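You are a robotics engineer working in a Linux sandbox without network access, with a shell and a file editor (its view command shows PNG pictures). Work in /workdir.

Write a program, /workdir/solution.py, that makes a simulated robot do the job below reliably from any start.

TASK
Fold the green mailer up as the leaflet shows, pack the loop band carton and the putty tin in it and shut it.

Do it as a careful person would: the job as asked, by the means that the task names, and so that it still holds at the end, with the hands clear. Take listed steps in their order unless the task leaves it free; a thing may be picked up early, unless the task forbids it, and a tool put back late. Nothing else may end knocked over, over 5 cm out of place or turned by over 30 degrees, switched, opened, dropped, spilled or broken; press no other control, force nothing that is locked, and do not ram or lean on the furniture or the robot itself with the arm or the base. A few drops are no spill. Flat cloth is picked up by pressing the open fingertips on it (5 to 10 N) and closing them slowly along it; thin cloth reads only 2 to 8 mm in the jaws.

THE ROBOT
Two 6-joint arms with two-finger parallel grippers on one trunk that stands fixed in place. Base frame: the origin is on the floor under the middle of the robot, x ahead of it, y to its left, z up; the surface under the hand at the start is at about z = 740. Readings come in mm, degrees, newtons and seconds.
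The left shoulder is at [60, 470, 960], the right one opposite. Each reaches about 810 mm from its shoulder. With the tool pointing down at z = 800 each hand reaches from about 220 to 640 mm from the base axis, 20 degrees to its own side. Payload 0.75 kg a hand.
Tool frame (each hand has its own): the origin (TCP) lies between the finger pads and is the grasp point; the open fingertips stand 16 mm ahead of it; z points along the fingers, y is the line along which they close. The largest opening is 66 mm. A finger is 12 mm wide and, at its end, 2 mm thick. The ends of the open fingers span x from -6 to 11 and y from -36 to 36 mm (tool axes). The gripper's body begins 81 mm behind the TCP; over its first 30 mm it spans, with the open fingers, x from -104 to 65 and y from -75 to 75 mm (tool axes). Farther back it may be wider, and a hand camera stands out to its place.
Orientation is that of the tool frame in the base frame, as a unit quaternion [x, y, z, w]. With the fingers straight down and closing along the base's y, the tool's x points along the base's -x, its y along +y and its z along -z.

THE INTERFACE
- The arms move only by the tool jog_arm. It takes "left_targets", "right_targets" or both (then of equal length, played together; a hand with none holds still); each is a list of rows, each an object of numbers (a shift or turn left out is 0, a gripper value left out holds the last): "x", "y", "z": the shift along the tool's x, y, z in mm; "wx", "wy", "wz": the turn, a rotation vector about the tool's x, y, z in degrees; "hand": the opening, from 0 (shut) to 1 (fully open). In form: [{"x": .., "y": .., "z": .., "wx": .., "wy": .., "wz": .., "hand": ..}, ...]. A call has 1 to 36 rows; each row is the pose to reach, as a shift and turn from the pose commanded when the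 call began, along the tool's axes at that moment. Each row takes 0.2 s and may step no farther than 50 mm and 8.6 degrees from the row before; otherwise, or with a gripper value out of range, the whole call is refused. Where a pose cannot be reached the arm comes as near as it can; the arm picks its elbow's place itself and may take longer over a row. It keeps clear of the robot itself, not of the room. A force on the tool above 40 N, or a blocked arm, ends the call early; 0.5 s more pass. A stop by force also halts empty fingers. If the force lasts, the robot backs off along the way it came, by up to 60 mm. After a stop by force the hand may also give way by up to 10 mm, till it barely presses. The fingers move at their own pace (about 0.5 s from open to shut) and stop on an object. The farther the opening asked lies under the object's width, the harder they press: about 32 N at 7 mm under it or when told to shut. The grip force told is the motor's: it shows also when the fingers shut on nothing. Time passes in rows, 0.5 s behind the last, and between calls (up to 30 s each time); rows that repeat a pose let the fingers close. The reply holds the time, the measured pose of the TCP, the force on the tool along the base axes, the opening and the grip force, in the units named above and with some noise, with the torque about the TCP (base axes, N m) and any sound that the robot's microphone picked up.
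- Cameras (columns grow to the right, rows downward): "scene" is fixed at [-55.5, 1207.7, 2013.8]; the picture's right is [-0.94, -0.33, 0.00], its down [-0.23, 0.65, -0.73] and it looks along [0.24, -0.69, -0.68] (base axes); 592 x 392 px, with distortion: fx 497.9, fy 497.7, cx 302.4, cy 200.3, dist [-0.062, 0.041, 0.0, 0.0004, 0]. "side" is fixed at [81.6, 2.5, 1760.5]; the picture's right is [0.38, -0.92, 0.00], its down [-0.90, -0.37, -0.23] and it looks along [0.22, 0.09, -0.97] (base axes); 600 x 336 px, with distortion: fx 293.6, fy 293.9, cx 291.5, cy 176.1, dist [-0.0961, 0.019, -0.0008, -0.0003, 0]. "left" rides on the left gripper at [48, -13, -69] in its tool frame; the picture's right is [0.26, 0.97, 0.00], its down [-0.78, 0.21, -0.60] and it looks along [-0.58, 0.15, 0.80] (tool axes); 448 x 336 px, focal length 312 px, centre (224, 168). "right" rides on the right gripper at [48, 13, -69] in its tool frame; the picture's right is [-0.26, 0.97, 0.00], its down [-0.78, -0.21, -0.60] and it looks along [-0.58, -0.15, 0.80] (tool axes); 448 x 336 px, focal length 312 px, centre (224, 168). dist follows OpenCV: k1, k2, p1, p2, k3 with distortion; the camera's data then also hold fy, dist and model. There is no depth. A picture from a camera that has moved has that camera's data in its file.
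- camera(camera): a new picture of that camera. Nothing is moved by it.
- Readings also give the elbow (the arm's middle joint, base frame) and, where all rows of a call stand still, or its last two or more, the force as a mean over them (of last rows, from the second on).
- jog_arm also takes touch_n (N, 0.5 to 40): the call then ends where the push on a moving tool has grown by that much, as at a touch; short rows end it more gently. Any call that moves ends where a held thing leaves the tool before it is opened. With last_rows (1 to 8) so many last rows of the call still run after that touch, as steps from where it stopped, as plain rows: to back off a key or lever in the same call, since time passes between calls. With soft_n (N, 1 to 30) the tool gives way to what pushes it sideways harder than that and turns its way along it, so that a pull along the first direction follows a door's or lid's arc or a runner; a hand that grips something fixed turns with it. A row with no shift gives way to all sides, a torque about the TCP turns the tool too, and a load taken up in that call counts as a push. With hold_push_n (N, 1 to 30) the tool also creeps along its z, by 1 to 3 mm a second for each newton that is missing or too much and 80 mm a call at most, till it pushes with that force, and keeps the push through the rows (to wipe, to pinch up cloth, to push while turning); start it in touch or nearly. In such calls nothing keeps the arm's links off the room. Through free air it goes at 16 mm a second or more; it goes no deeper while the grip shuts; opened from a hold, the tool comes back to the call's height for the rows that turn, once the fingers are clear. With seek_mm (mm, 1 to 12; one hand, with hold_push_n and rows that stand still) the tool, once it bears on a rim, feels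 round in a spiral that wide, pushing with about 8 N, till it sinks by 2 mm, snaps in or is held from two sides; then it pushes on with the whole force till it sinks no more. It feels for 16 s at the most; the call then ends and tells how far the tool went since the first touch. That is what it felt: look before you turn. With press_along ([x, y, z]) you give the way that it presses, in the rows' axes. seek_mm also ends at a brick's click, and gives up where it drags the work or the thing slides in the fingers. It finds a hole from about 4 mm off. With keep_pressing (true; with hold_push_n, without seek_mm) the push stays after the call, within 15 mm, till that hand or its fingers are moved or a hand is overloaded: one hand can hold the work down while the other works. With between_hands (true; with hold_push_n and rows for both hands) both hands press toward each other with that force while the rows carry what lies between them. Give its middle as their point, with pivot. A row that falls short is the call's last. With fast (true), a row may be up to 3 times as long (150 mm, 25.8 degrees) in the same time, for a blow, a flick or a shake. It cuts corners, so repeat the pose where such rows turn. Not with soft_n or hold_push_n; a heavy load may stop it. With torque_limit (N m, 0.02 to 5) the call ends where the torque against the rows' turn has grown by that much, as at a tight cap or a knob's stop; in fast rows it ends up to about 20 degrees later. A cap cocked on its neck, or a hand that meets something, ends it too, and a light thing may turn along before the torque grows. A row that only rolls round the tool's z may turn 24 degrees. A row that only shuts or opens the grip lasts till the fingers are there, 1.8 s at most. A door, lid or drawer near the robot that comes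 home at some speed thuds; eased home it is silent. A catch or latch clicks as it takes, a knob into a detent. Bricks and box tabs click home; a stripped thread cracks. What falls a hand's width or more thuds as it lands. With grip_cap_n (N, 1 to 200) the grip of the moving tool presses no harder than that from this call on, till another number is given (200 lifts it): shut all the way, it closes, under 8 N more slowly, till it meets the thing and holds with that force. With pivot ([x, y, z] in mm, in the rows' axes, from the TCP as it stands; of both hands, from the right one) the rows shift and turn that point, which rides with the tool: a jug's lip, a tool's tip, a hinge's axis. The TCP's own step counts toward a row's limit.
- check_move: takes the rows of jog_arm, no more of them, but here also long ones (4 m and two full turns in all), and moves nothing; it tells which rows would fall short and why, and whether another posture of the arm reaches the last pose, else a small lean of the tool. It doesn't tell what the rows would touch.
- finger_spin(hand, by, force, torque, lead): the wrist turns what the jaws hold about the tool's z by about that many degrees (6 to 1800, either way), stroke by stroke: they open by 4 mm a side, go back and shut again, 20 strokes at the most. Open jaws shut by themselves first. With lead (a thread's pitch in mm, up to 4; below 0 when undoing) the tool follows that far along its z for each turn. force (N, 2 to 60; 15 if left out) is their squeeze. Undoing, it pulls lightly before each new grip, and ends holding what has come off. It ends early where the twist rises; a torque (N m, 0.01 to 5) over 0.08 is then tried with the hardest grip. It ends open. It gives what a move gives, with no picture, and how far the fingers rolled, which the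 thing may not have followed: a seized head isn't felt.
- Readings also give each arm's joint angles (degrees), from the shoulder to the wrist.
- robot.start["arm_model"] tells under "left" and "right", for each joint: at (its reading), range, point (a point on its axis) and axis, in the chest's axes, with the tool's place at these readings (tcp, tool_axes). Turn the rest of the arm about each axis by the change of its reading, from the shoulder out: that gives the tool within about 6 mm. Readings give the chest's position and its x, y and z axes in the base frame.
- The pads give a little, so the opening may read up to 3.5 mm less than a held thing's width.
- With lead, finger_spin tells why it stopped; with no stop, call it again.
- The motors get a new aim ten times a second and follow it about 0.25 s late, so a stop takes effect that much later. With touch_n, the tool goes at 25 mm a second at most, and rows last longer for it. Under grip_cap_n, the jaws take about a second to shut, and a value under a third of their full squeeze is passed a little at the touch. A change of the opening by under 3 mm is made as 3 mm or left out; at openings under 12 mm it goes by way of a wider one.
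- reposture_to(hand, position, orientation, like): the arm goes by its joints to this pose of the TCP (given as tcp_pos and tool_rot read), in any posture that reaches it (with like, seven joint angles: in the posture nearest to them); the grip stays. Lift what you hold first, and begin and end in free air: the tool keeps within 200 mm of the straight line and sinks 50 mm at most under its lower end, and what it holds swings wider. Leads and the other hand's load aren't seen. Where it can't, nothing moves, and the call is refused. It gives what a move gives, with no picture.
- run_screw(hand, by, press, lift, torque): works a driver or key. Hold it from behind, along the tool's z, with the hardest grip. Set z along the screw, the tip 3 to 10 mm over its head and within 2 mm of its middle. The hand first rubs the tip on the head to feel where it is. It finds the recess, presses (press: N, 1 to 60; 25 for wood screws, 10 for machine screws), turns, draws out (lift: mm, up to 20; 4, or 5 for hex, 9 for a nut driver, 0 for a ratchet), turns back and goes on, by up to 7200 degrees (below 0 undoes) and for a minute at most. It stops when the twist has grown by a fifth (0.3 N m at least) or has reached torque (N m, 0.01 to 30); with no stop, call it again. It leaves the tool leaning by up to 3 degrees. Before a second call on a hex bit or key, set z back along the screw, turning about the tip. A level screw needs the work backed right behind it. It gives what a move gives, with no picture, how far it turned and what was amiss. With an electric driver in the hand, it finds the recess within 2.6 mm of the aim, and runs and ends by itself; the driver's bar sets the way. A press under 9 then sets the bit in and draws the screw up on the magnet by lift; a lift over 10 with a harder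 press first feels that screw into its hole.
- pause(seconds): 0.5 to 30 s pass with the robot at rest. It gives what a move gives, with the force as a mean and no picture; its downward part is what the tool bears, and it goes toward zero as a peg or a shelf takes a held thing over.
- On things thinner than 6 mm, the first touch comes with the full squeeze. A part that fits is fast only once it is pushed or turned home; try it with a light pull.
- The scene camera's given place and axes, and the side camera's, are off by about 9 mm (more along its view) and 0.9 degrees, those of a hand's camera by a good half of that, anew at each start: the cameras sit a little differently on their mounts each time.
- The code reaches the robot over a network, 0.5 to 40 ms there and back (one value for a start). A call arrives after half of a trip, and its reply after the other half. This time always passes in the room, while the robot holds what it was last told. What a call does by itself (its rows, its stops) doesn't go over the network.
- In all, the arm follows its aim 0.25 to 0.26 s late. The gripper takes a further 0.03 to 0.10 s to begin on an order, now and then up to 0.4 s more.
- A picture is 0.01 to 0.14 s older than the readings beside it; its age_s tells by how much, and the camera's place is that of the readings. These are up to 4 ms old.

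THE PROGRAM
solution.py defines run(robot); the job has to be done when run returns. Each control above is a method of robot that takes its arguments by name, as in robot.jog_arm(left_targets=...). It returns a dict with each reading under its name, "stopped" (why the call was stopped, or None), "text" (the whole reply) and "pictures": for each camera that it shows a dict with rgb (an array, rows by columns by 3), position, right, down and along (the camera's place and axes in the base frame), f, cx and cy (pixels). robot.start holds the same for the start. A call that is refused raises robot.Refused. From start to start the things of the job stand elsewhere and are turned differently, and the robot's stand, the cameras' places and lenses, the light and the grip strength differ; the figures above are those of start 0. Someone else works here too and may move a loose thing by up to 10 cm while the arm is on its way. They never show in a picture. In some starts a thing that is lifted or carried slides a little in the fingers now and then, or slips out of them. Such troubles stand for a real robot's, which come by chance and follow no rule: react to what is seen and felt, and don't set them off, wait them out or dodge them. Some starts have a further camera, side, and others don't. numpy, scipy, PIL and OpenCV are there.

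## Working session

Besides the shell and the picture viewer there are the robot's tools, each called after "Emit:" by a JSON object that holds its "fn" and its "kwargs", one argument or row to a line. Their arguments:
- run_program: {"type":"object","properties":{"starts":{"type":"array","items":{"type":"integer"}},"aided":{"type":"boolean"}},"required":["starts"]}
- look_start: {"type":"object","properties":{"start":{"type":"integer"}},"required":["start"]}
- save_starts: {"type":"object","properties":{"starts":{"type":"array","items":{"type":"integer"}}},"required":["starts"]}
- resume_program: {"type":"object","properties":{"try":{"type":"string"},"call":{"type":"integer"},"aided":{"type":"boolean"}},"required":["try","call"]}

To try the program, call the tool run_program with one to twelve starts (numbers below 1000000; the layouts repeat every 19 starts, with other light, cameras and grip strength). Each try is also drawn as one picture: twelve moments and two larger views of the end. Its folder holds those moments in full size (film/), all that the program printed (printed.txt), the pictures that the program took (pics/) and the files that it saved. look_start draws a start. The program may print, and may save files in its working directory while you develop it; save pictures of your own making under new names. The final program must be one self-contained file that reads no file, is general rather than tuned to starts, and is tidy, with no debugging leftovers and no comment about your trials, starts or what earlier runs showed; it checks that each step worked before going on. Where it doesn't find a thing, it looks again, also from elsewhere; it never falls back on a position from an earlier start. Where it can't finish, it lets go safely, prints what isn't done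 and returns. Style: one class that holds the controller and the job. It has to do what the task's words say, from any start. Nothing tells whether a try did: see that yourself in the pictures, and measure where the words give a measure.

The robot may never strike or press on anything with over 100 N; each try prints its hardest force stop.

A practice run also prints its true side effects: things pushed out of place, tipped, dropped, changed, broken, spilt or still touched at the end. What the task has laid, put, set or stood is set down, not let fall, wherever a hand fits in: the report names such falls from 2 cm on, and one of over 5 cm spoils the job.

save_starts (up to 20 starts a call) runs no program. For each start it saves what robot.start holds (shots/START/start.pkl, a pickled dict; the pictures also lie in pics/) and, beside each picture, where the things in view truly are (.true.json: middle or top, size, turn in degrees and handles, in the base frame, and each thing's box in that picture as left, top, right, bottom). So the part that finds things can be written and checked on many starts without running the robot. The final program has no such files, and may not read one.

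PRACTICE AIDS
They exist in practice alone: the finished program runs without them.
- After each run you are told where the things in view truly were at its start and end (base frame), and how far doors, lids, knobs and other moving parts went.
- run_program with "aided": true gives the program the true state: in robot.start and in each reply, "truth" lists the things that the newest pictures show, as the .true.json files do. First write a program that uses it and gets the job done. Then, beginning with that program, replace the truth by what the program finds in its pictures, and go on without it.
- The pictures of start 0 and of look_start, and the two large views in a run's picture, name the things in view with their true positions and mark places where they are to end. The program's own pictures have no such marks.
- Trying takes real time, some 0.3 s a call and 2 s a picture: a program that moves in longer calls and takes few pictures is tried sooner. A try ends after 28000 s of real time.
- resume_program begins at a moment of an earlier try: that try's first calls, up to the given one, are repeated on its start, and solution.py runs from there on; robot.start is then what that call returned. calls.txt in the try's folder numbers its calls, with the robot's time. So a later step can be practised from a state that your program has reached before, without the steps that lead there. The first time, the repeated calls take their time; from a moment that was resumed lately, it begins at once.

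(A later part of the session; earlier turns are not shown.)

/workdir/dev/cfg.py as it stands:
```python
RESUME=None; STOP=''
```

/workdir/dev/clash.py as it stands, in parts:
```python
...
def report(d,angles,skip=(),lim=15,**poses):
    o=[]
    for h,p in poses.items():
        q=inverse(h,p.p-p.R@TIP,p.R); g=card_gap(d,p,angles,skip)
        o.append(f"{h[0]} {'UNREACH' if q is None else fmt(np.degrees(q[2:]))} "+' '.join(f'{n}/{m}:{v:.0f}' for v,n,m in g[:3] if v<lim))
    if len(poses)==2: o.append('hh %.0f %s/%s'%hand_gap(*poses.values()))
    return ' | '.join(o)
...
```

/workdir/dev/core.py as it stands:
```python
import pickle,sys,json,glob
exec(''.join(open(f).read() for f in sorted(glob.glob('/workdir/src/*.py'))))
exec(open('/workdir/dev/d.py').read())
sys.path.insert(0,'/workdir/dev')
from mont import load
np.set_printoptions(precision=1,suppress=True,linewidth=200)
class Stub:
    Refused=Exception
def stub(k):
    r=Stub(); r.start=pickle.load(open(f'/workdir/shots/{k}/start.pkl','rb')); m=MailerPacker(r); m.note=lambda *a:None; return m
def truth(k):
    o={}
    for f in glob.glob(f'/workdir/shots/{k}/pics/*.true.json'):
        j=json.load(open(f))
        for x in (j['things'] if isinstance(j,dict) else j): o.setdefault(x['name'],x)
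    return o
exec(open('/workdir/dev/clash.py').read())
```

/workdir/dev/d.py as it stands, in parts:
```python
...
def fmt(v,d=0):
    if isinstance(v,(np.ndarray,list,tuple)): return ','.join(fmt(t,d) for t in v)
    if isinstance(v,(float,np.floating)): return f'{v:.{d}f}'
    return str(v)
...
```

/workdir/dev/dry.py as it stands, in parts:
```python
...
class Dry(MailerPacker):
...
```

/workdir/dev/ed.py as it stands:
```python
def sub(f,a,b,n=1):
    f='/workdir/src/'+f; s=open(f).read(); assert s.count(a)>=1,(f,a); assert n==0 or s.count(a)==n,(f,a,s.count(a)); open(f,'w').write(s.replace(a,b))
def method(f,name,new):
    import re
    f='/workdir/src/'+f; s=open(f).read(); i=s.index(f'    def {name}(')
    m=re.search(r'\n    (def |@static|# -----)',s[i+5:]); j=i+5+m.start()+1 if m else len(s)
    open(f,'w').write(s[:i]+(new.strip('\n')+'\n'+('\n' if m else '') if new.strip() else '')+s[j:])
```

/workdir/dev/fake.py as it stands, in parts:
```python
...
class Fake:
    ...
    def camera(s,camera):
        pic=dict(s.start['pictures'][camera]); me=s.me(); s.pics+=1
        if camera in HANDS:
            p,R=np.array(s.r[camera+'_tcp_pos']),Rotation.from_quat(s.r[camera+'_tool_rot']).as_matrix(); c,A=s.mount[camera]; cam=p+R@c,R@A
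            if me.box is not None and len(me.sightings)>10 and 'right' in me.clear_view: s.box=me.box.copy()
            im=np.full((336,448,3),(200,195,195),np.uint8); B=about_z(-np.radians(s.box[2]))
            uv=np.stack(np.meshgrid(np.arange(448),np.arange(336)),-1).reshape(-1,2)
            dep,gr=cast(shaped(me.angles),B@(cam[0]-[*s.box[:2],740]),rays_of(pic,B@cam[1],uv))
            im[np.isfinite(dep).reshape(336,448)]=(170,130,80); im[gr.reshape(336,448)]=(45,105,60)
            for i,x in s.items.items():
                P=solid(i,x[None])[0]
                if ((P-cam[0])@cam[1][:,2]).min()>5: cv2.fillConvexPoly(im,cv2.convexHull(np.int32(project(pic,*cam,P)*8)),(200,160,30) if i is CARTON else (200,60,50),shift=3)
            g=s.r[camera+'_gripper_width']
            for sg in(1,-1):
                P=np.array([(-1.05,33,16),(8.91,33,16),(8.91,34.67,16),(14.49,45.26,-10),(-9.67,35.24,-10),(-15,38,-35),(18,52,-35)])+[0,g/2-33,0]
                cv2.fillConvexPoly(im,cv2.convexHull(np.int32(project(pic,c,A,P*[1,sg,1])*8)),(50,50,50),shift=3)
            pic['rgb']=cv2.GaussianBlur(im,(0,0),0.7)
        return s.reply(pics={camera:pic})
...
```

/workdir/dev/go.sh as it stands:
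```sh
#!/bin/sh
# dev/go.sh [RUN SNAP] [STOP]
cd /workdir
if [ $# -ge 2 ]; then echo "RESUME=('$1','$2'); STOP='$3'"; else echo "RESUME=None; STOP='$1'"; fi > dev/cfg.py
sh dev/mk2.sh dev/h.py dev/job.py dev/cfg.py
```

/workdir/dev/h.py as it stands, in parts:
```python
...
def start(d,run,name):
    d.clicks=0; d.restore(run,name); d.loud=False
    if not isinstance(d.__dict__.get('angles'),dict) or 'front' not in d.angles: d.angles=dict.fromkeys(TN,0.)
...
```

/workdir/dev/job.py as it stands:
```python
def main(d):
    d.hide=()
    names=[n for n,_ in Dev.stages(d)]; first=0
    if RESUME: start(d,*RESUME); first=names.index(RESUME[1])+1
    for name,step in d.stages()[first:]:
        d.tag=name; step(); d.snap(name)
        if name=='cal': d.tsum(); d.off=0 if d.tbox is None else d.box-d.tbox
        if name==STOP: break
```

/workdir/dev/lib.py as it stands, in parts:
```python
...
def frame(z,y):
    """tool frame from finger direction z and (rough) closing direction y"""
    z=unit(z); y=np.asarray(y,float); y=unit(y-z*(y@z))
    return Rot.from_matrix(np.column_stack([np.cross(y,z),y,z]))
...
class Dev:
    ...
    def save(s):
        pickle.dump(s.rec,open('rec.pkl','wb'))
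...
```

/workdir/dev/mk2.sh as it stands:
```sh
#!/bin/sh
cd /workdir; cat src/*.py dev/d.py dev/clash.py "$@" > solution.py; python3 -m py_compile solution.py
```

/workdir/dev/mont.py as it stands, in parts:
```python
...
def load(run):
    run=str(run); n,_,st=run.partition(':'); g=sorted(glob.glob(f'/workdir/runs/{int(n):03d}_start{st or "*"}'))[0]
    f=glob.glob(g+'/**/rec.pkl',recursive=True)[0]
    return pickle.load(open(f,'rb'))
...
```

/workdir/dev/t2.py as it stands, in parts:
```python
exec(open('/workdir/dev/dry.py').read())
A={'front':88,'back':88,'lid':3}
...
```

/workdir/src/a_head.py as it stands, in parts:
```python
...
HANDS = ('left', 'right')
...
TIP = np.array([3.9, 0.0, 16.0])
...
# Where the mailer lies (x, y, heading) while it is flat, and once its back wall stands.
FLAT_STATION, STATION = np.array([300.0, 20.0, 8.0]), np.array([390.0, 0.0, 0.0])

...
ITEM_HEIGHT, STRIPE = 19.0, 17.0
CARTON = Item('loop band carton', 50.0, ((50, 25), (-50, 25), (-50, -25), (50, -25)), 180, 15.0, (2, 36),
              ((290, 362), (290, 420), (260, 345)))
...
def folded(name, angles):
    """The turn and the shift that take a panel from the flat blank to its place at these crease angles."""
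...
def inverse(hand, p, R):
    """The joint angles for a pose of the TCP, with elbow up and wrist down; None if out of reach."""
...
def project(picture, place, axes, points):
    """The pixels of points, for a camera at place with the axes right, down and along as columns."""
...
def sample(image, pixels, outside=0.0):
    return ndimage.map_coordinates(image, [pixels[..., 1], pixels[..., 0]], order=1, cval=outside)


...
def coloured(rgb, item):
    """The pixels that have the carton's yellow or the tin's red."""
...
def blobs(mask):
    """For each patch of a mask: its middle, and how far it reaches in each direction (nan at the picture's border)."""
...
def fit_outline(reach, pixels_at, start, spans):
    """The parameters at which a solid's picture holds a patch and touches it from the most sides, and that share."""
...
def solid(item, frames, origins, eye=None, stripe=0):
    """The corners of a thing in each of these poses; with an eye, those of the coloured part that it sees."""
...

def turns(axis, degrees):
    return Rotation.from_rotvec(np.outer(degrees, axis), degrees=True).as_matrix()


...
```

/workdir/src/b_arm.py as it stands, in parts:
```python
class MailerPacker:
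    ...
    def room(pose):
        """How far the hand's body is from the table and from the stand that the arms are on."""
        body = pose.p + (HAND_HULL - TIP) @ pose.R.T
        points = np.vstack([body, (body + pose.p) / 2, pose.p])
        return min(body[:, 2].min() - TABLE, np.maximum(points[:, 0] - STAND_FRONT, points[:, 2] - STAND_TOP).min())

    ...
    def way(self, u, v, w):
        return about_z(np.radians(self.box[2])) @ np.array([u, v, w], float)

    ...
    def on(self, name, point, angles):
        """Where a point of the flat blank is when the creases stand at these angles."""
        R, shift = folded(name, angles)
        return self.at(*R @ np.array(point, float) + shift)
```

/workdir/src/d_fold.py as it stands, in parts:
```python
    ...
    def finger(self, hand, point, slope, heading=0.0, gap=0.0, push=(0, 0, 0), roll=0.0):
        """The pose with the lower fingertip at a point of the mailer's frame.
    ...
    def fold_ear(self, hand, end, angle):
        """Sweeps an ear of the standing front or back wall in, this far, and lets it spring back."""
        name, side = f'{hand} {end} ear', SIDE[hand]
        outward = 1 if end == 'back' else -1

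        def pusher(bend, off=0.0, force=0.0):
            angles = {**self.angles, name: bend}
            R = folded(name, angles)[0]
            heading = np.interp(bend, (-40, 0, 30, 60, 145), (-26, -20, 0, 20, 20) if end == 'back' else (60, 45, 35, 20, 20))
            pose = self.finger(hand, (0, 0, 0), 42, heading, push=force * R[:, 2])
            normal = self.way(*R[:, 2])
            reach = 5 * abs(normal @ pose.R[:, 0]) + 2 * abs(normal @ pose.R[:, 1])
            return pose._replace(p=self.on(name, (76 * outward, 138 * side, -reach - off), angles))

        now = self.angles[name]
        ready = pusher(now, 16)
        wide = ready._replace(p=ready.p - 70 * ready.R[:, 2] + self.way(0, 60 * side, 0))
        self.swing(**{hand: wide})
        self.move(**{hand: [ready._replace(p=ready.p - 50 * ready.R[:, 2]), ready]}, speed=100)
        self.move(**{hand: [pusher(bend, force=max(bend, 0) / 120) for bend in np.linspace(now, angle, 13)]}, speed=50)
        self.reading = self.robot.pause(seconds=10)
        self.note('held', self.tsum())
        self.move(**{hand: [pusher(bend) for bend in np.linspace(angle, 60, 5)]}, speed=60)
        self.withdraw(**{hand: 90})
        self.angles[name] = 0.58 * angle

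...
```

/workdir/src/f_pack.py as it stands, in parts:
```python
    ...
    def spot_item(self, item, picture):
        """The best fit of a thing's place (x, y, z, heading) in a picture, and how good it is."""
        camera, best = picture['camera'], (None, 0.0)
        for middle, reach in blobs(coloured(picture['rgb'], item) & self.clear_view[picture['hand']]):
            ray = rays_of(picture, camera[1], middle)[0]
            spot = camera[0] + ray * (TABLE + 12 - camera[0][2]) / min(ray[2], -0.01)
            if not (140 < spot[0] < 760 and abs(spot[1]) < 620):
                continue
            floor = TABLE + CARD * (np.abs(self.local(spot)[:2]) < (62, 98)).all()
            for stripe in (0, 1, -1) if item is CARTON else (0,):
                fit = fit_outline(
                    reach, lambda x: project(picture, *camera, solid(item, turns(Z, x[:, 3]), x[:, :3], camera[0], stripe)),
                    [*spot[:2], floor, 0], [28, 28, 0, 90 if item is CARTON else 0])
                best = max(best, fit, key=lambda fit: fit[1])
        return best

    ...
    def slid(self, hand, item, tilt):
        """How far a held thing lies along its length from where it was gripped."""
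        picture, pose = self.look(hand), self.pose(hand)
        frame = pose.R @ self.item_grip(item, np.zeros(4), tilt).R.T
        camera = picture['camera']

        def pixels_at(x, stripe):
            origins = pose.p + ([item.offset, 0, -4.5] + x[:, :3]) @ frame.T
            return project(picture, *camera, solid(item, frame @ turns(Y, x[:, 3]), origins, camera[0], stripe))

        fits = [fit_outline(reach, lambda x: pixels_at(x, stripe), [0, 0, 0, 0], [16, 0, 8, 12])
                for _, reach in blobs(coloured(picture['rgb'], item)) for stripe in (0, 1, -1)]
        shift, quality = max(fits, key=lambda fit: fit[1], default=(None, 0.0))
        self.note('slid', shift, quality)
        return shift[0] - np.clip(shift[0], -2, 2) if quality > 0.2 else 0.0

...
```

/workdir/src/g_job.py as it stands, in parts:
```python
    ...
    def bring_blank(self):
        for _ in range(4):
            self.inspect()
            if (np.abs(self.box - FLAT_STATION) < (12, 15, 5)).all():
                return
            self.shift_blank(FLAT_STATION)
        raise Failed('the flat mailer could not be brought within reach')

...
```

```bash
cd /workdir; sed -i 's/P=solid(i,x\[None\])\[0\]/P=solid(i,turns(Z,x[3:]),x[None,:3])[0]/' dev/fake.py; timeout 570 python3 dev/fake.py 2 90 | cut -c1-130 | grep -v -E "chink|pry |held|pushed"
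```

```text
calls 200 pics 38 sim s 377 cpu 23
134 crushed 
140 back 
145 LOC 410,0,-0 d  sh 0.97 BW=90(0) LBE=-31(0) LLW=-5(0) RBE=-31(0)
145 SNAP back
175 pried 
180 swept 
183 crushed 
189 LOC 410,1,-0 d  sh 0.98 FW=88(0) BW=90(0) LFE=-12(0) LBE=-31(0) RFE=-12(0) RBE=-31(0)
189 SNAP front
197 LOC 390,1,-0 d  sh 0.98 FW=87(0) BW=90(0) LFE=-11(0) LBE=-31(0) RFE=-11(0) RBE=-31(0)
200 rs
    self.fold_ear(hand, end, angle)
    ~~~~~~~~~~~~~^^^^^^^^^^^^^^^^^^
  File "solution.py", line 1133, in fold_ear
    self.move(**{hand: [pusher(bend, force=max(bend, 0) / 120) for bend in np.linspace(now, angle, 13)]}, speed=50)
    ~~~~~~~~~^^^^^^^^^^^^^^^^^^^^^^^^^^^^^^^^^^^^^^^^^^^^^^^^^^^^^^^^^^^^^^^^^^^^^^^^^^^^^^^^^^^^^^^^^^^^^^^^^^^^^^
  File "solution.py", line 480, in move
    plan = {hand: self.motor_rows(hand, poses) for hand, poses in rows.items()}
                  ~~~~~~~~~~~~~~~^^^^^^^^^^^^^
  File "solution.py", line 498, in motor_rows
    raise Failed(f'the {hand} hand cannot reach {np.round(pose.p).tolist()}')
Failed: the left hand cannot reach [328.0, 139.0, 756.0]
```

```bash
cd /workdir; cat > dev/t10.py <<'E'
exec(open('/workdir/dev/dry.py').read())
A={'back':88,'front':87,'lid':-3}
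for x in (380,390,410,430):
  d=Dry((x,0,0),A); hand='left'; side=1
  for end in('front','back'):
    name=f'{hand} {end} ear'; outward=1 if end=='back' else -1
    def pusher(bend, off=0.0, force=0.0):
        angles = {**d.angles, name: bend}
        R = folded(name, angles)[0]
        heading = np.interp(bend, (-40, 0, 30, 60, 145), (-26, -20, 0, 20, 20) if end == 'back' else (60, 45, 35, 20, 20))
        pose = d.finger(hand, (0, 0, 0), 42, heading, push=force * R[:, 2])
        normal = d.way(*R[:, 2])
        reach = 5 * abs(normal @ pose.R[:, 0]) + 2 * abs(normal @ pose.R[:, 1])
        return pose._replace(p=d.on(name, (76 * outward, 138 * side, -reach - off), angles))
    for b in (-40,-12,0,30,60,145)[:: 1 if end=='front' else 5]:
        p=pusher(b); q=inverse(hand,p.p-p.R@TIP,p.R)
        print(x,end,b,fmt(np.degrees(q)),'room %.0f'%d.room(p),report(d,{**A,name:b},(name,'table'),lim=6,left=p)[16:])
E
python3 dev/t10.py
```

```text
380 front -40 71,30,135,-127,38,-105 room -24 05 rail/stand:-24 cam/stand:-18 motor/stand:-14
380 front -12 62,29,139,-154,37,-97 room 1 7 motor/stand:-2 cam/stand:1 rail/stand:6
380 front 0 57,29,139,-165,37,-94 room 13 4 
380 front 30 47,29,136,170,34,-87 room 26  
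380 front 60 39,32,128,134,32,-70 room 27  
380 front 145 47,35,120,139,26,-68 room 27  finger/front:5
380 back -40 23,57,68,52,69,-30 room 24 
380 back 145 40,39,109,117,25,-50 room 26  housing/left wing:3 cam/left front ear:5
390 front -40 70,30,135,-129,37,-106 room -14 06 rail/stand:-14 motor/stand:-11 cam/stand:-8
390 front -12 60,29,138,-156,36,-97 room 11 7 
390 front 0 55,29,138,-167,36,-94 room 23 4 
390 front 30 46,30,135,167,33,-85 room 26  
390 front 60 38,32,126,131,31,-68 room 27  
390 front 145 46,35,119,136,26,-65 room 27  finger/front:5
390 back -40 22,59,64,52,71,-28 room 24 
390 back 145 39,40,107,114,24,-47 room 26  housing/left wing:3 cam/left front ear:5
410 front -40 66,31,133,-132,36,-106 room 6 06 motor/stand:-1 rail/stand:6
410 front -12 56,30,136,-160,35,-97 room 24 7 
410 front 0 52,30,136,-171,34,-93 room 25 3 
410 front 30 43,31,132,163,31,-83 room 26  
410 front 60 36,34,123,125,31,-64 room 27  
410 front 145 44,36,115,129,25,-60 room 27  finger/front:5
410 back -40 21,63,56,50,74,-25 room 24 
410 back 145 38,41,103,107,25,-41 room 26  housing/left wing:3 cam/left front ear:5
430 front -40 62,31,131,-135,34,-106 room 23 06 
430 front -12 53,30,134,-163,33,-96 room 24 6 
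430 front 0 48,31,133,-175,32,-92 room 25 2 
430 front 30 41,32,128,158,29,-80 room 26  
430 front 60 34,35,119,120,30,-59 room 27  
430 front 145 42,38,112,122,25,-55 room 27  finger/front:5
430 back -40 21,68,46,49,78,-21 room 24 
430 back 145 36,43,99,100,25,-35 room 26 housing/left wing:3 cam/left front ear:5
```

```bash
cd /workdir; cat > dev/t11.py <<'E'
exec(open('/workdir/dev/core.py').read())
for run in sys.argv[1:]:
  for r in load(run):
    for h in HANDS:
        j=np.delete(r['reply'].get(h+'_joint angles',np.zeros(7)),2)
        if j[4]<15 and j.any() or abs(j[3])>130: print(run,r['n'],r['kind'][:4],r['reply']['t'],h,j)
E
python3 dev/t11.py 41 42 43 44 47 49 50 53 56 | awk 'NR<45'; python3 - <<'E'
import pickle
s=pickle.load(open('/workdir/shots/16/start.pkl','rb'))
print([j['range'] for j in s['arm_model']['left']['joints']] if 'joints' in s['arm_model']['left'] else s['arm_model']['left'].keys())
st=pickle.load(open('/workdir/runs/049_start16/snap_box.pkl','rb')); print({h:e[:6].round(1) for h,e in st['errors'].items()})
E
```

```text
42 127 jog_ 245.6 right [  53.    30.4  113.3  106.5   14.9 -148.9]
42 128 jog_ 247.4 right [  53.    30.4  113.2  105.7   14.9 -147.5]
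dict_keys(['at', 'range', 'point', 'axis', 'slides', 'tcp', 'tool_axes'])
{'left': array([ 1. ,  0.1,  0.3, -4. , -1.4,  1.4]), 'right': array([-0.9,  0.4, -0.1,  3.5, -1.6, -0.4])}
```

```bash
cd /workdir; cat > dev/t11.py <<'E'
exec(open('/workdir/dev/core.py').read())
a,b=map(int,sys.argv[2].split('-'))
for r in load(sys.argv[1]):
    if a<=r['n']<=b and r['kind']!='cam':
        h=sys.argv[3]; R=r['reply']; j=np.delete(R[h+'_joint angles'],2)
        q=inverse(h,np.array(R[h+'_tcp_pos'],float),Rotation.from_quat(R[h+'_tool_rot']).as_matrix())
        print(r['n'],r['kind'][:4],R['t'],j,np.degrees(q),R['text'][:0])
E
python3 dev/t11.py 42 128-141 left; python3 - <<'E'
import pickle
s=pickle.load(open('/workdir/shots/16/start.pkl','rb')); print(s['arm_model']['left']['range'])
E
diff <(sed -n '/def fold_ear/,/def clamp_pose/p' runs/042_start16/solution.py) <(sed -n '/def fold_ear/,/def clamp_pose/p' src/d_fold.py)
```

```text
128 jog_ 247.4 [ 55.8  -1.7 111.7   3.9  66.1   5.5] [ 55.8  -1.7 111.7   3.9  66.1   5.6] 
129 jog_ 248.7 [ 55.8  -1.7 111.7   3.9  66.1   5.5] [ 55.8  -1.8 111.8   3.9  66.1   5.5] 
130 jog_ 252.0 [ 20.6  13.6 139.7  95.1  38.9 -52.4] [ 20.6  13.5 139.9  95.3  38.9 -52.5] 
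131 jog_ 253.6 [ 30.6  30.4 130.9 116.4  36.4 -66.2] [ 30.6  30.3 131.  116.4  36.3 -66.2] 
132 jog_ 258.4 [ 34.3  38.2 108.5  92.   35.3 -40.1] [ 34.3  38.2 108.5  92.   35.4 -40.1] 
133 paus 268.9 [ 34.2  38.3 108.2  91.6  35.5 -40. ] [ 34.2  38.3 108.3  91.7  35.5 -40. ] 
134 jog_ 271.4 [ 31.3  32.9 121.9 118.6  30.8 -58.1] [ 31.3  32.9 122.  118.8  30.9 -58.1] 
135 jog_ 272.8 [ 23.8  16.1 133.7 102.8  32.6 -47.2] [ 23.9  16.1 133.8 102.8  32.6 -47.1] 
136 jog_ 274.9 [ 11.9  43.5  80.5  57.   63.4 -22.9] [ 11.9  43.5  80.6  57.   63.5 -22.9] 
137 jog_ 276.4 [ 19.5  53.4  74.8  61.2  56.4 -23.4] [ 19.5  53.3  74.9  61.2  56.4 -23.2] 
138 jog_ 281.2 [ 33.7  40.7 102.7 100.3  26.3 -35.1] [ 33.7  40.7 102.8 100.5  26.2 -35.2] 
139 paus 291.7 [ 33.8  40.9 102.3 100.3  26.2 -35.1] [ 33.8  40.9 102.4 100.3  26.2 -35.1] 
140 jog_ 294.1 [ 26.9  37.4 111.2 103.5  31.1 -45. ] [ 26.8  37.4 111.3 103.5  31.2 -45. ] 
141 jog_ 295.2 [ 19.8  22.3 122.9  91.6  34.3 -38.4] [ 19.8  22.2 122.9  91.7  34.3 -38.4] 
[[-175.0, 175.0], [-104.0, 70.0], [0.0, 0.0], [2.0, 178.0], [-175.0, 175.0], [-105.0, 126.0], [-175.0, 175.0]]
9,10c9,10
<             heading = np.interp(bend, (0, 60, 120, 150), (-5, 20, 20, 20) if end == 'back' else (10, 20, 20, 0))
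<             pose = self.finger(hand, (0, 0, 0), 45, heading, push=force * R[:, 2])
---
>             heading = np.interp(bend, (-40, 0, 30, 60, 145), (-26, -20, 0, 20, 20) if end == 'back' else (60, 45, 35, 20, 20))
>             pose = self.finger(hand, (0, 0, 0), 42, heading, push=force * R[:, 2])
13c13
<             return pose._replace(p=self.on(name, (74 * outward, 138 * side, -reach - off), angles))
---
>             return pose._replace(p=self.on(name, (76 * outward, 138 * side, -reach - off), angles))
16,19c16,20
<         ready = pusher(now, 8)
<         self.swing(**{hand: ready._replace(p=ready.p - 90 * ready.R[:, 2])})
<         self.move(**{hand: ready}, speed=100)
<         self.move(**{hand: [pusher(bend, force=bend / 120) for bend in np.linspace(now, angle, 11)]}, speed=50)
---
>         ready = pusher(now, 16)
>         wide = ready._replace(p=ready.p - 70 * ready.R[:, 2] + self.way(0, 60 * side, 0))
>         self.swing(**{hand: wide})
>         self.move(**{hand: [ready._replace(p=ready.p - 50 * ready.R[:, 2]), ready]}, speed=100)
>         self.move(**{hand: [pusher(bend, force=max(bend, 0) / 120) for bend in np.linspace(now, angle, 13)]}, speed=50)
```

```bash
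cd /workdir; python3 - <<'E'
exec(open('/workdir/dev/ed.py').read())
sub('d_fold.py',"heading = np.interp(bend, (-40, 0, 30, 60, 145), (-26, -20, 0, 20, 20) if end == 'back' else (60, 45, 35, 20, 20))","heading = np.interp(bend, (-40, 0, 60), (-26, -20, 20)) if end == 'back' else 20")
sub('a_head.py',"np.array([390.0, 0.0, 0.0])","np.array([400.0, 0.0, 0.0])")
E
sed -i "s/heading = np.interp(bend, (-40.*/heading = np.interp(bend, (-40, 0, 60), (-26, -20, 20)) if end == 'back' else 20/; s/for x in (380,390,410,430)/for x in (390,)/" dev/t10.py; python3 dev/t10.py; sh dev/go.sh; timeout 570 python3 dev/fake.py 2 200 | cut -c1-130 | grep -v -E "chink|pry |held|pushed|LOC|pried|swept|crushed" | tail -42
```

```text
390 front -40 47,30,137,150,36,-81 room 22  
390 front -12 42,30,137,144,36,-79 room 24  
390 front 0 41,30,136,142,36,-78 room 25  
390 front 30 38,31,132,135,34,-73 room 26  
390 front 60 38,32,126,131,31,-68 room 27  
390 front 145 46,35,119,136,26,-65 room 27  finger/front:5
390 back -40 22,59,64,52,71,-28 room 24 
390 back 145 39,40,107,114,24,-47 room 26  housing/left wing:3 cam/left front ear:5
calls 385 pics 66 sim s 805 cpu 42
251 rolled 
252 pinched 
253 leaned 4 
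258 seated 14 -20.68,-108.63,33.99 
266 SNAP right
287 rolled 
288 pinched 
289 leaned 4 
294 seated 14 -20.74,108.27,34.52 
302 SNAP left
305 look loop band carton 286.05,360.72,740.00,0.00 1.00 
307 peek 286.32,360.75,740.00,0.00 1.00 grip 286.05,360.72,740.00,180.00 22 402.12,41.10,743.00,-0.27 
310 gripped 49.00 20.00
313 slid 1.84,0.00,-1.16,1.26 0.50
314 carried True -2.69,2.73,-8.57 
323 look loop band carton 400.90,43.41,743.00,-0.92 1.00 
323 packed -49.44,12.27,3.00 51.09,63.35,22.00
326 look putty tin 584.27,-261.43,740.00,0.00 1.00 
328 peek 584.31,-261.62,740.00,0.00 1.00 grip 584.27,-261.43,740.00,330.00 10 389.69,-30.34,743.00,-0.30 
331 gripped 55.00 20.00
334 carried True -3.18,-3.38,-9.66 
343 look putty tin 384.39,-36.76,743.00,0.00 1.00 
343 packed -43.27,-70.94,3.00 12.73,-14.94,22.00
343 SNAP packed
346 pinched 
347 turned 
348 lowered 
351 opened 
361 pinched 
362 turned 
377 opened 
378 shut 
384 SNAP shut
385 SNAP end
```

Emit:
{"fn": "run_program", "kwargs": {
  "starts": [3,7],
  "aided": true
}}

```text
start 3: the program ran to its end; ended at 119 s after 82 calls; force stops 0; side effects: none; picture: runs/057_start3/film.png
truly, at the start (base frame, mm): green mailer middle [319.0, 31.0, 741.0], turned -70.0 degrees; loop band carton middle [475.0, 318.0, 749.0], turned -75.0 degrees; green mailer inside top [323.0, 32.0, 743.0], turned -70.0 degrees; putty tin middle [238.0, -265.0, 749.0], turned -142.0 degrees; green mailer right front ear middle [274.0, -115.0, 741.0], turned to -0.0 degrees (shut 90.0, open 0.0); green mailer front wall middle [232.0, -1.0, 741.0], turned to 0.0 degrees (shut 90.0, open 0.0); green mailer right outer wall middle [363.0, -91.0, 741.0], turned to 0.0 degrees (shut 90.0, open 0.0); green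 mailer right wall top middle [375.0, -124.0, 741.0], turned to 0.0 degrees (shut 90.0, open 0.0); green mailer right inner wall middle [387.0, -156.0, 741.0], turned to 0.0 degrees (shut 90.0, open 0.0); green mailer right back ear middle [447.0, -53.0, 741.0], turned to 0.0 degrees (shut 90.0, open 0.0); green mailer back wall middle [406.0, 63.0, 741.0], turned to -0.0 degrees (shut 90.0, open 0.0); green mailer left outer wall middle [274.0, 153.0, 741.0], turned to 0.0 degrees (shut 90.0, open 0.0); green mailer left back ear middle [363.0, 177.0, 741.0], turned to 0.0 degrees (shut 90.0, open 0.0); green mailer left wall top middle [262.0, 186.0, 741.0], turned to 0.0 degrees (shut 90.0, open 0.0); green mailer left front ear middle [191.0, 115.0, 741.0], turned to -0.0 degrees (shut 90.0, open 0.0); green mailer left inner wall middle [251.0, 218.0, 741.0], turned to 0.0 degrees (shut 90.0, open 0.0)
truly, at the end (base frame, mm): green mailer middle [319.0, 31.0, 741.0], turned -70.0 degrees; loop band carton middle [480.0, 316.0, 749.0], turned -74.0 degrees; green mailer inside top [323.0, 32.0, 743.0], turned -70.0 degrees; putty tin middle [238.0, -265.0, 749.0], turned -142.0 degrees; green mailer left lid wing middle [455.0, 198.0, 741.0], turned to 0.0 degrees (shut 90.0, open 0.0); thumb nut middle [460.0, 475.0, 747.0], turned 180.0 degrees; green mailer left back ear middle [363.0, 177.0, 741.0], turned to 0.0 degrees (shut 90.0, open 0.0); green mailer tuck flap middle [575.0, 124.0, 741.0], turned to -0.0 degrees (shut 90.0, open 0.0); green mailer lid middle [492.0, 94.0, 741.0], turned to -0.0 degrees (shut 90.0, open 0.0); thumb nut middle [460.0, 535.0, 747.0], turned 180.0 degrees; green mailer back wall middle [406.0, 63.0, 741.0], turned to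 -0.0 degrees (shut 90.0, open 0.0); green mailer left inner wall middle [251.0, 218.0, 741.0], turned to 0.0 degrees (shut 90.0, open 0.0); green mailer left wall top middle [262.0, 186.0, 741.0], turned to 0.0 degrees (shut 90.0, open 0.0); green mailer left outer wall middle [274.0, 153.0, 741.0], turned to 0.0 degrees (shut 90.0, open 0.0); green mailer right lid wing middle [531.0, -9.0, 741.0], turned to 0.0 degrees (shut 90.0, open 0.0); cover rail middle [430.0, 604.0, 744.0], turned 0.0 degrees
truly, parts that move: green mailer right front ear turns from 90 (shut) to 0 (open) degrees: -0 at the start, -0 to -0 on the way, -0 at the end; green mailer front wall turns from 90 (shut) to 0 (open) degrees: 0 at the start, 0 to 0 on the way, 0 at the end; green mailer right outer wall turns from 90 (shut) to 0 (open) degrees: 0 at the start, 0 to 0 on the way, 0 at the end; green mailer right wall top turns from 90 (shut) to 0 (open) degrees: 0 at the start, 0 to 0 on the way, 0 at the end; green mailer right inner wall turns from 90 (shut) to 0 (open) degrees: 0 at the start, 0 to 0 on the way, 0 at the end; green mailer right back ear turns from 90 (shut) to 0 (open) degrees: 0 at the start, 0 to 0 on the way, 0 at the end; green mailer back wall turns from 90 (shut) to 0 (open) degrees: -0 at the start, -0 to -0 on the way, -0 at the end; green mailer left outer wall turns from 90 (shut) to 0 (open) degrees: 0 at the start, 0 to 0 on the way, 0 at the end

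start 7: the program ran to its end; ended at 190 s after 126 calls; force stops 0; side effects: none; picture: runs/057_start7/film.png
truly, at the start (base frame, mm): green mailer middle [256.0, 30.0, 741.0], turned -66.0 degrees; loop band carton middle [318.0, 348.0, 749.0], turned 154.0 degrees; green mailer inside top [260.0, 31.0, 743.0], turned -66.0 degrees; putty tin middle [349.0, -255.0, 749.0], turned 149.0 degrees; green mailer right wall top middle [324.0, -121.0, 741.0], turned to 0.0 degrees (shut 90.0, open 0.0); green mailer right outer wall middle [310.0, -89.0, 741.0], turned to 0.0 degrees (shut 90.0, open 0.0); green mailer right inner wall middle [338.0, -152.0, 741.0], turned to 0.0 degrees (shut 90.0, open 0.0); green mailer right back ear middle [390.0, -44.0, 741.0], turned to 0.0 degrees (shut 90.0, open 0.0); green mailer right front ear middle [223.0, -120.0, 741.0], turned to -0.0 degrees (shut 90.0, open 0.0); green mailer back wall middle [341.0, 68.0, 741.0], turned to -0.0 degrees (shut 90.0, open 0.0); green mailer right lid wing middle [470.0, 5.0, 741.0], turned to 0.0 degrees (shut 90.0, open 0.0); green mailer front wall middle [172.0, -8.0, 741.0], turned to 0.0 degrees (shut 90.0, open 0.0); green mailer left outer wall middle [203.0, 148.0, 741.0], turned to 0.0 degrees (shut 90.0, open 0.0); green mailer left back ear middle [289.0, 179.0, 741.0], turned to 0.0 degrees (shut 90.0, open 0.0); green mailer lid middle [424.0, 106.0, 741.0], turned to -0.0 degrees (shut 90.0, open 0.0); green mailer left wall top middle [188.0, 180.0, 741.0], turned to 0.0 degrees (shut 90.0, open 0.0)
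truly, at the end (base frame, mm): green mailer middle [294.0, 10.0, 741.0], turned -78.0 degrees; loop band carton middle [286.0, 420.0, 749.0], turned -180.0 degrees; green mailer inside top [298.0, 11.0, 743.0], turned -78.0 degrees; putty tin middle [580.0, -268.0, 749.0], turned 179.0 degrees; green mailer left back ear middle [359.0, 149.0, 742.0], turned to 0.1 degrees (shut 90.0, open 0.0); green mailer right back ear middle [409.0, -90.0, 742.0], turned to 0.1 degrees (shut 90.0, open 0.0); green mailer right outer wall middle [321.0, -117.0, 742.0], turned to 0.0 degrees (shut 90.0, open 0.0); green mailer left outer wall middle [267.0, 138.0, 742.0], turned to 0.0 degrees (shut 90.0, open 0.0); green mailer back wall middle [385.0, 30.0, 741.0], turned to -0.0 degrees (shut 90.0, open 0.0); green mailer right wall top middle [328.0, -151.0, 742.0], turned to -0.0 degrees (shut 90.0, open 0.0); green mailer left wall top middle [260.0, 172.0, 742.0], turned to -0.0 degrees (shut 90.0, open 0.0); green mailer left lid wing middle [453.0, 157.0, 742.0], turned to 0.1 degrees (shut 90.0, open 0.0); green mailer right lid wing middle [499.0, -59.0, 742.0], turned to 0.3 degrees (shut 90.0, open 0.0); green mailer right inner wall middle [336.0, -184.0, 742.0], turned to -0.0 degrees (shut 90.0, open 0.0); green mailer left inner wall middle [253.0, 205.0, 742.0], turned to -0.0 degrees (shut 90.0, open 0.0); green mailer lid middle [475.0, 49.0, 741.0], turned to 0.0 degrees (shut 90.0, open 0.0)
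truly, parts that move: green mailer right wall top turns from 90 (shut) to 0 (open) degrees: 0 at the start, 0 to 0 on the way, -0 at the end; green mailer right outer wall turns from 90 (shut) to 0 (open) degrees: 0 at the start, 0 to 0.1 on the way, 0 at the end; green mailer right inner wall turns from 90 (shut) to 0 (open) degrees: 0 at the start, 0 to 0 on the way, -0 at the end; green mailer right back ear turns from 90 (shut) to 0 (open) degrees: 0 at the start, 0 to 0.1 on the way, 0.1 at the end; green mailer right front ear turns from 90 (shut) to 0 (open) degrees: -0 at the start, -0 to 0.1 on the way, 0.1 at the end; green mailer back wall turns from 90 (shut) to 0 (open) degrees: -0 at the start, -0 to -0 on the way, -0 at the end; green mailer right lid wing turns from 90 (shut) to 0 (open) degrees: 0 at the start, 0 to 0.3 on the way, 0.3 at the end; green mailer front wall turns from 90 (shut) to 0 (open) degrees: 0 at the start, 0 to 0 on the way, 0 at the end
```

```bash
cd /workdir; cat > dev/lg.sh <<'E'
#!/bin/bash
# lg.sh RUNNO:START [from] [width] [grep -v pattern]
cd /workdir; R=runs/$(printf %03d ${1%%:*})_start${1##*:}; echo "== $R"; sed 's/  */ /g' $R/log.txt | tail -n +${2:-1} | grep -v -E "${4:-^$}" | cut -c1-${3:-200}
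E
bash dev/lg.sh 57:3 1 130; bash dev/lg.sh 57:7 1 130
```

```text
== runs/057_start3
5 blank 306.00,44.00,20.00 0.86
22 traced 8 8 0.38
39 traced 8 8 0.40
39 SNAP cal
41 look loop band carton 501.70,320.58,740.00,-84.82 0.56 T 475,318,749 y-75 t0
43 look loop band carton 497.38,322.44,740.00,-71.76 0.67 T 475,318,749 y-75 t0
45 clutter {(290, np.float64(362.0)): np.float64(0.0)}
47 look loop band carton 496.80,322.34,740.00,-71.76 0.73 T 475,318,749 y-75 t0
49 peek 478.63,316.93,740.00,-73.88 0.77 grip 496.80,322.34,740.00,108.24 22 290.00,362.00,740.00,180.00 T 475,318,749 y-75 t0
52 look loop band carton 497.53,322.32,740.00,-78.10 0.73 T 475,318,749 y-75 t0
54 peek 495.11,321.75,740.00,-74.79 0.81 grip 497.53,322.32,740.00,101.90 22 290.00,362.00,740.00,180.00 T 475,318,749 y-75 t0
61 look loop band carton 498.44,322.70,740.00,-78.10 0.69 T 476,317,749 y-75 t0
63 peek 479.77,317.09,740.00,-73.88 0.77 grip 498.44,322.70,740.00,101.90 22 290.00,362.00,740.00,180.00 T 476,317,749 y-75 t0
66 look loop band carton 497.94,322.14,740.00,-78.10 0.71 T 476,317,749 y-75 t0
68 peek 496.30,321.49,740.00,-74.79 0.79 grip 497.94,322.14,740.00,101.90 22 290.00,362.00,740.00,180.00 T 476,317,749 y-75 t0
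75 look loop band carton 499.95,321.52,740.00,-78.10 0.69 T 478,317,749 y-74 t0
77 peek 498.15,320.96,740.00,-73.88 0.77 grip 499.95,321.52,740.00,101.90 22 290.00,362.00,740.00,180.00 T 478,317,749 y-74 t0
82 side', lambda: [self.set_aside(item) for item in (CARTON, TIN)]),
 ~~~~~~~~~~~~~~^^^^^^
 File "solution.py", line 1475, in set_aside
 self.carry(item, lambda hand: [np.array([*spot, TABLE, spin]) for spin in range(0, 360, item.alike)], 32)
 ~~~~~~~~~~^^^^^^^^^^^^^^^^^^^^^^^^^^^^^^^^^^^^^^^^^^^^^^^^^^^^^^^^^^^^^^^^^^^^^^^^^^^^^^^^^^^^^^^^^^^^^^^
 File "solution.py", line 1417, in carry
 hand, tilt, goal = self.take(item, goals)
 ~~~~~~~~~^^^^^^^^^^^^^
 File "solution.py", line 1400, in take
 raise Failed(f'the {item.name} could not be gripped')
<run_path>.Failed: the loop band carton could not be gripped
== runs/057_start7
5 blank 266.00,40.00,24.00 0.79
22 traced 6 8 0.32
39 traced 7 8 0.34
39 SNAP cal
41 look loop band carton 322.37,350.99,740.00,-26.46 0.73 T 318,348,749 y154 t0
47 clutter {(290, np.float64(362.0)): np.float64(0.2752380952380952), (290, np.float64(420.0)): np.float64(0.037142857142857144), 
49 look loop band carton 312.41,334.04,740.00,-22.50 0.67 T 318,348,749 y154 t0
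51 peek 320.78,350.52,740.00,-25.26 1.00 grip 312.41,334.04,740.00,157.50 22 290.00,420.00,740.00,180.00 T 318,348,749 y154 t0
54 look loop band carton 320.00,351.43,740.00,-26.46 0.58 T 318,348,749 y154 t0
56 look loop band carton 313.43,334.79,740.00,-24.61 0.73 T 318,348,749 y154 t0
58 peek 321.25,350.47,740.00,-25.26 1.00 grip 313.43,334.79,740.00,155.39 22 290.00,420.00,740.00,180.00 T 318,348,749 y154 t0
61 look loop band carton 321.77,350.54,740.00,-26.79 0.75 T 318,348,749 y154 t0
63 peek 320.90,350.26,740.00,-25.26 1.00 grip 321.77,350.54,740.00,153.21 22 290.00,420.00,740.00,180.00 T 318,348,749 y154 t0
66 gripped 48.40 18.70
69 slid -2.75,0.00,-6.13,15.16 0.33
70 carried True -0.07,0.75,0.26 T 286,420,750 y-180 t0
75 look loop band carton 288.72,403.82,740.00,1.20 0.71 T 286,420,749 y-180 t0
77 look putty tin 359.91,-250.76,740.00,0.00 1.00 T 349,-255,749 y149 t0
79 clutter {(588, np.float64(-258.0)): np.float64(0.0)}
81 look putty tin 360.07,-250.49,740.00,0.00 1.00 T 349,-255,749 y149 t0
83 peek 358.23,-250.63,740.00,0.00 1.00 grip 360.07,-250.49,740.00,60.00 22 588.00,-258.00,740.00,90.00 T 349,-255,749 y149 t0
86 gripped 54.10 19.80
89 carried True 1.17,-3.74,0.09 T 580,-268,752 y179 t0
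94 look putty tin 589.79,-261.25,740.00,0.00 1.00 T 580,-268,749 y179 t0
94 SNAP aside
97 LOC 263,32,25 d 0.6,-0.1,0.1 sh 0.61 
105 LOC 300,13,16 d 0.9,0.2,-0.6 sh 0.68 
113 LOC 302,12,14 d 0.8,0.5,-0.0 sh 0.70 
121 LOC 303,12,13 d 1.1,0.4,-0.6 sh 0.68 
126 Traceback (most recent call last):
 File "solution.py", line 1623, in run
 try: main(d)
 ~~~~^^^
 File "solution.py", line 1702, in main
 d.tag=name; step(); d.snap(name)
 ~~~~^^
 File "solution.py", line 1509, in make_back
 self.bring_blank()
 ~~~~~~~~~~~~~~~~^^
 File "solution.py", line 1505, in bring_blank
 raise Failed('the flat mailer could not be brought within reach')
<run_path>.Failed: the flat mailer could not be brought within reach
```

```bash
cd /workdir; python3 dev/mont.py 57:3 41 43 49 54 c=4 s=1 && cp dev/a.png dev/b.png; python3 dev/mont.py 57:7 41 49 51 75 c=4 s=1; python3 -c "
from PIL import Image
a,b=Image.open('dev/b.png'),Image.open('dev/a.png'); c=Image.new('RGB',(a.width,a.height+b.height)); c.paste(a,(0,0)); c.paste(b,(0,a.height)); c.save('dev/a.png')"; cat dev/it.py
```

```text
(336, 1792, 3)
(336, 1792, 3)
exec(open('/workdir/dev/core.py').read())
import time
for run in sys.argv[1:]:
  rec=load(run); d=stub(int(run.split(':')[1])); st=pickle.load(open(glob.glob(f"/workdir/runs/0{run.split(':')[0]}_start{run.split(':')[1]}/snap_cal.pkl")[0],'rb')); d.__dict__.update({k:v for k,v in st.items() if k!='aim'})
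  off=None
  for r in rec:
    T={x['name']:x for x in r['reply'].get('truth',[])}
    if off is None and 'green mailer' in T: off=d.box[:2]-T['green mailer']['centre'][:2]
    if r['kind']=='cam' and r['cam'] in HANDS and r['n']>st['n']:
        h=r['cam']; d.reading=r['state']; p=dict(r['reply']['pictures'][h],hand=h,q=d.joints(h)); it=CARTON if h=='left' else TIN
        if r['state'][h+'_gripper_width']<52:
            d.look=lambda h:p; d.note=print; tilt=round(np.degrees(np.arccos(-d.pose(h).R[2,2]))); d.slid(h,it,tilt); continue
        t=time.time(); x,q=d.spot_item(it,p)
        if x is not None and it.name in T: print(r['n'],h,x[:2]-T[it.name]['centre'][:2]-off,round((x[3]-T[it.name]['yaw']+90)%180-90,1) if it is CARTON else '',round(q,2),round(time.time()-t,2),end=' | ')
```

View /workdir/dev/a.png

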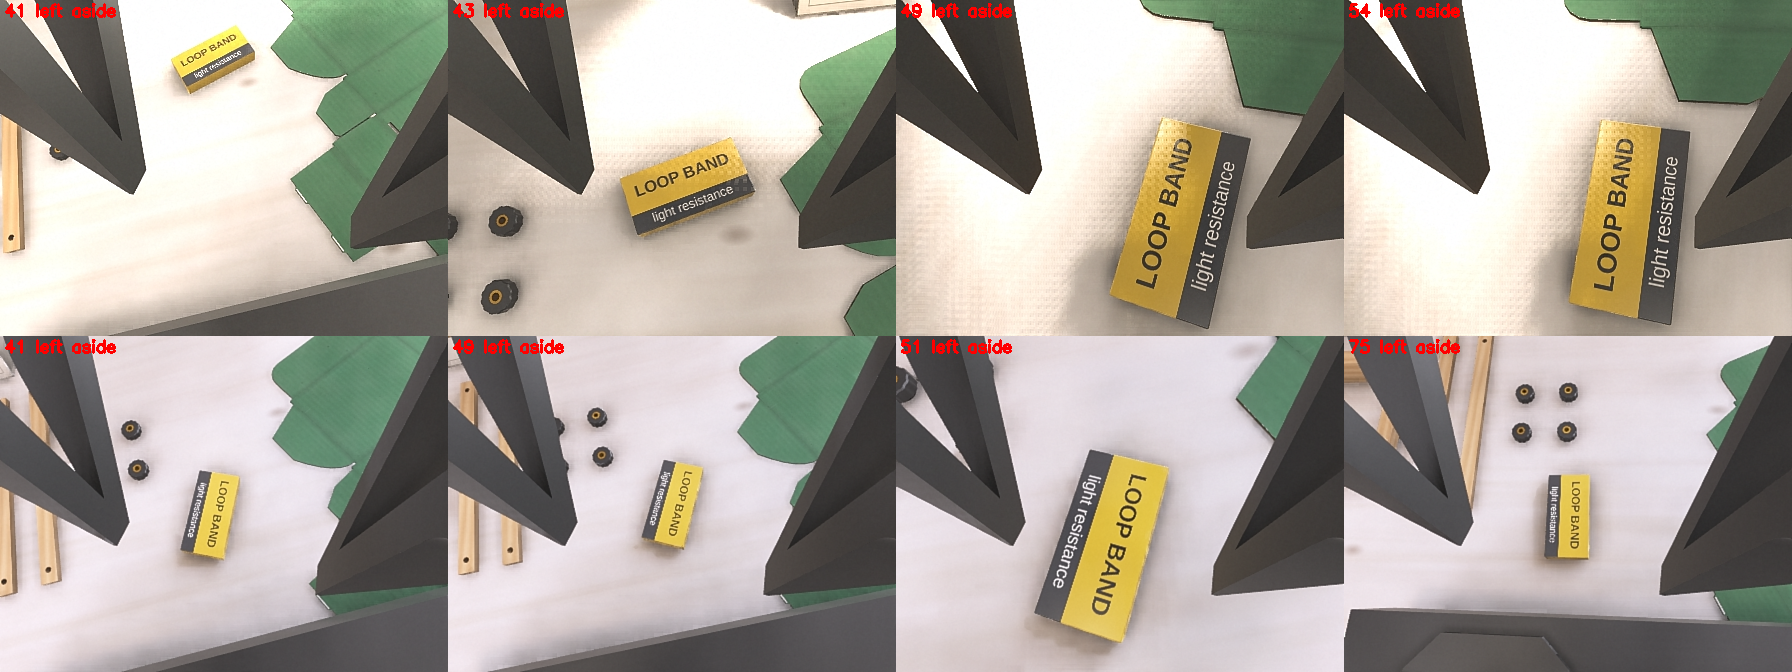

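```bash
cd /workdir; python3 - <<'E'
exec(open('/workdir/dev/ed.py').read())
sub('a_head.py','''def turns(axis, degrees):''','''def fit_item(item, picture, reach, poses, start, spans):
    """Fits a thing to a coloured patch; poses gives its frames and origins for rows of parameters."""
    camera, fits = picture['camera'], []
    for stripe in (1, -1) if item is CARTON else (0,):
        x, quality = fit_outline(reach, lambda x: project(picture, *camera, solid(item, *poses(x), camera[0], stripe)),
                                 start, spans)
        (frame,), (origin,) = poses(x[None])
        bands = [[(u, side * v, ITEM_HEIGHT) for u in range(-45, 46, 5) for v in (11, 22)] for side in (stripe, -stripe)]
        pixels = project(picture, *camera, origin + bands @ frame.T)
        dark, light = np.median(sample(picture['rgb'][..., 1], pixels, 150), 1)
        fits.append((quality - dark / (light + 1) - 0.5 * np.median(sample(picture['green'], pixels[0])), x, quality))
    return max(fits, key=lambda fit: fit[0])[1:]


def turns(axis, degrees):''')
sub('f_pack.py','''            for stripe in (0, 1, -1) if item is CARTON else (0,):
                fit = fit_outline(
                    reach, lambda x: project(picture, *camera, solid(item, turns(Z, x[:, 3]), x[:, :3], camera[0], stripe)),
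                    [*spot[:2], floor, 0], [28, 28, 0, 90 if item is CARTON else 0])
                best = max(best, fit, key=lambda fit: fit[1])
''','''            fit = fit_item(item, picture, reach, lambda x: (turns(Z, x[:, 3]), x[:, :3]), [*spot[:2], floor, 0],
                           [28, 28, 0, 90 if item is CARTON else 0])
            best = max(best, fit, key=lambda fit: fit[1])
''')
sub('f_pack.py','''        camera = picture['camera']

        def pixels_at(x, stripe):
            origins = pose.p + ([item.offset, 0, -4.5] + x[:, :3]) @ frame.T
            return project(picture, *camera, solid(item, frame @ turns(Y, x[:, 3]), origins, camera[0], stripe))

        fits = [fit_outline(reach, lambda x: pixels_at(x, stripe), [0, 0, 0, 0], [16, 0, 8, 12])
                for _, reach in blobs(coloured(picture['rgb'], item)) for stripe in (0, 1, -1)]
''','''
        def poses(x):
            return frame @ turns(Y, x[:, 3]), pose.p + ([item.offset, 0, -4.5] + x[:, :3]) @ frame.T

        fits = [fit_item(item, picture, reach, poses, [0, 0, 0, 0], [16, 0, 8, 12])
                for _, reach in blobs(coloured(picture['rgb'], item))]
''')
sub('g_job.py','(12, 15, 5)','(12, 15, 7)')
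E
sed -i "s/p=dict(r\['reply'\]\['pictures'\]\[h\],hand=h,q=d.joints(h))/d.robot=type('C',(),{'camera':lambda s,camera:r['reply']})(); p=MailerPacker.look(d,h)/" dev/it.py; python3 dev/it.py 57:3 57:7 56:2
```

```text
41 left [22.1  1.7] -10.1 0.56 0.14 | 43 left [19.3  4.6] 0.2 0.54 0.06 | 45 left [ 5.  -1.1] 0.2 0.46 0.11 | 47 left [19.6  4.3] -0.1 0.54 0.06 | 49 left [-0.8 -1.9] 1.1 0.77 0.07 | 52 left [20.   3.6] -0.1 0.54 0.07 | 54 left [-0.7 -1.7] 0.2 0.81 0.06 | 61 left [20.2  5.2] 0.2 0.54 0.06 | 63 left [-0.7 -0.7] 1.1 0.77 0.06 | 66 left [19.5  4.5] 0.2 0.54 0.06 | 68 left [-0.6 -0.7] 0.2 0.79 0.07 | 75 left [19.7  4.2] -0.8 0.54 0.06 | 77 left [-0.5 -1.8] 0.1 0.77 0.06 | 41 left [-2.2  1.2] -0.5 0.73 0.06 | 43 left [-3.9  2.3] -0.5 0.58 0.06 | 45 left [-5.2  2.8] 0.7 0.56 0.06 | 47 left [-3.7  2.7] -1.4 0.58 0.06 | 49 left [-3.8  1.9] -1.4 0.62 0.06 | 51 left [-3.8  0.7] 0.7 1.0 0.06 | 54 left [-4.6  1.6] -0.5 0.58 0.08 | 56 left [-3.3  1.2] -0.2 0.67 0.07 | 58 left [-3.3  0.6] 0.7 1.0 0.07 | 61 left [-2.8  0.7] -0.8 0.75 0.07 | 63 left [-3.7  0.4] 0.7 1.0 0.07 | slid [-2.8  0.  -6.1 15.2] 0.3333333333333333
75 left [-4.1  0.6] -0.9 0.65 0.06 | 77 right [4.4 2.4]  1.0 0.01 | 81 right [4.5 2.7]  1.0 0.02 | 83 right [2.7 2.6]  1.0 0.02 | 94 right [3.2 4.9]  1.0 0.01 | 41 left [4.7 2.1] -3.0 0.71 0.06 | 43 left [2.1 2.2] -1.7 0.6 0.06 | 45 left [-4.   1.1] 8.9 0.71 0.06 | 47 left [ 80.9 120.5] 63.3 0.1 0.06 | 49 left [2.8 2.4] -1.7 0.65 0.06 | 51 left [3.  1.8] -1.7 0.69 0.06 | 53 left [0.2 1.1] 0.4 0.75 0.11 | 56 left [2.9 2.6] -1.7 0.65 0.06 | 58 left [2.3 2. ] -1.7 0.65 0.06 | 60 left [1.1 0.4] 0.4 0.77 0.12 | 63 left [3.4 2.3] -1.7 0.65 0.06 | 65 left [2.4 1.9] -1.7 0.67 0.07 | 67 left [1.3 0.6] 0.4 0.9 0.12 | slid [3.6 0.  2.7 2.2] 0.2916666666666667
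79 left [2.8 0. ] 0.9 0.75 0.06 | 81 left [ 2.  -0.1] 0.9 0.77 0.12 | 83 right [1.7 1.5]  1.0 0.02 | 87 right [1.8 1.1]  1.0 0.02 | 89 right [0.4 1.3]  0.73 0.02 | 97 right [1.3 0.9]  1.0 0.02 | 99 right [1.4 1. ]  1.0 0.02 | 101 right [-0.4  1. ]  0.98 0.02 | 113 right [1.  1.2]  1.0 0.01 | 115 right [0.9 1.2]  1.0 0.01 | 
```

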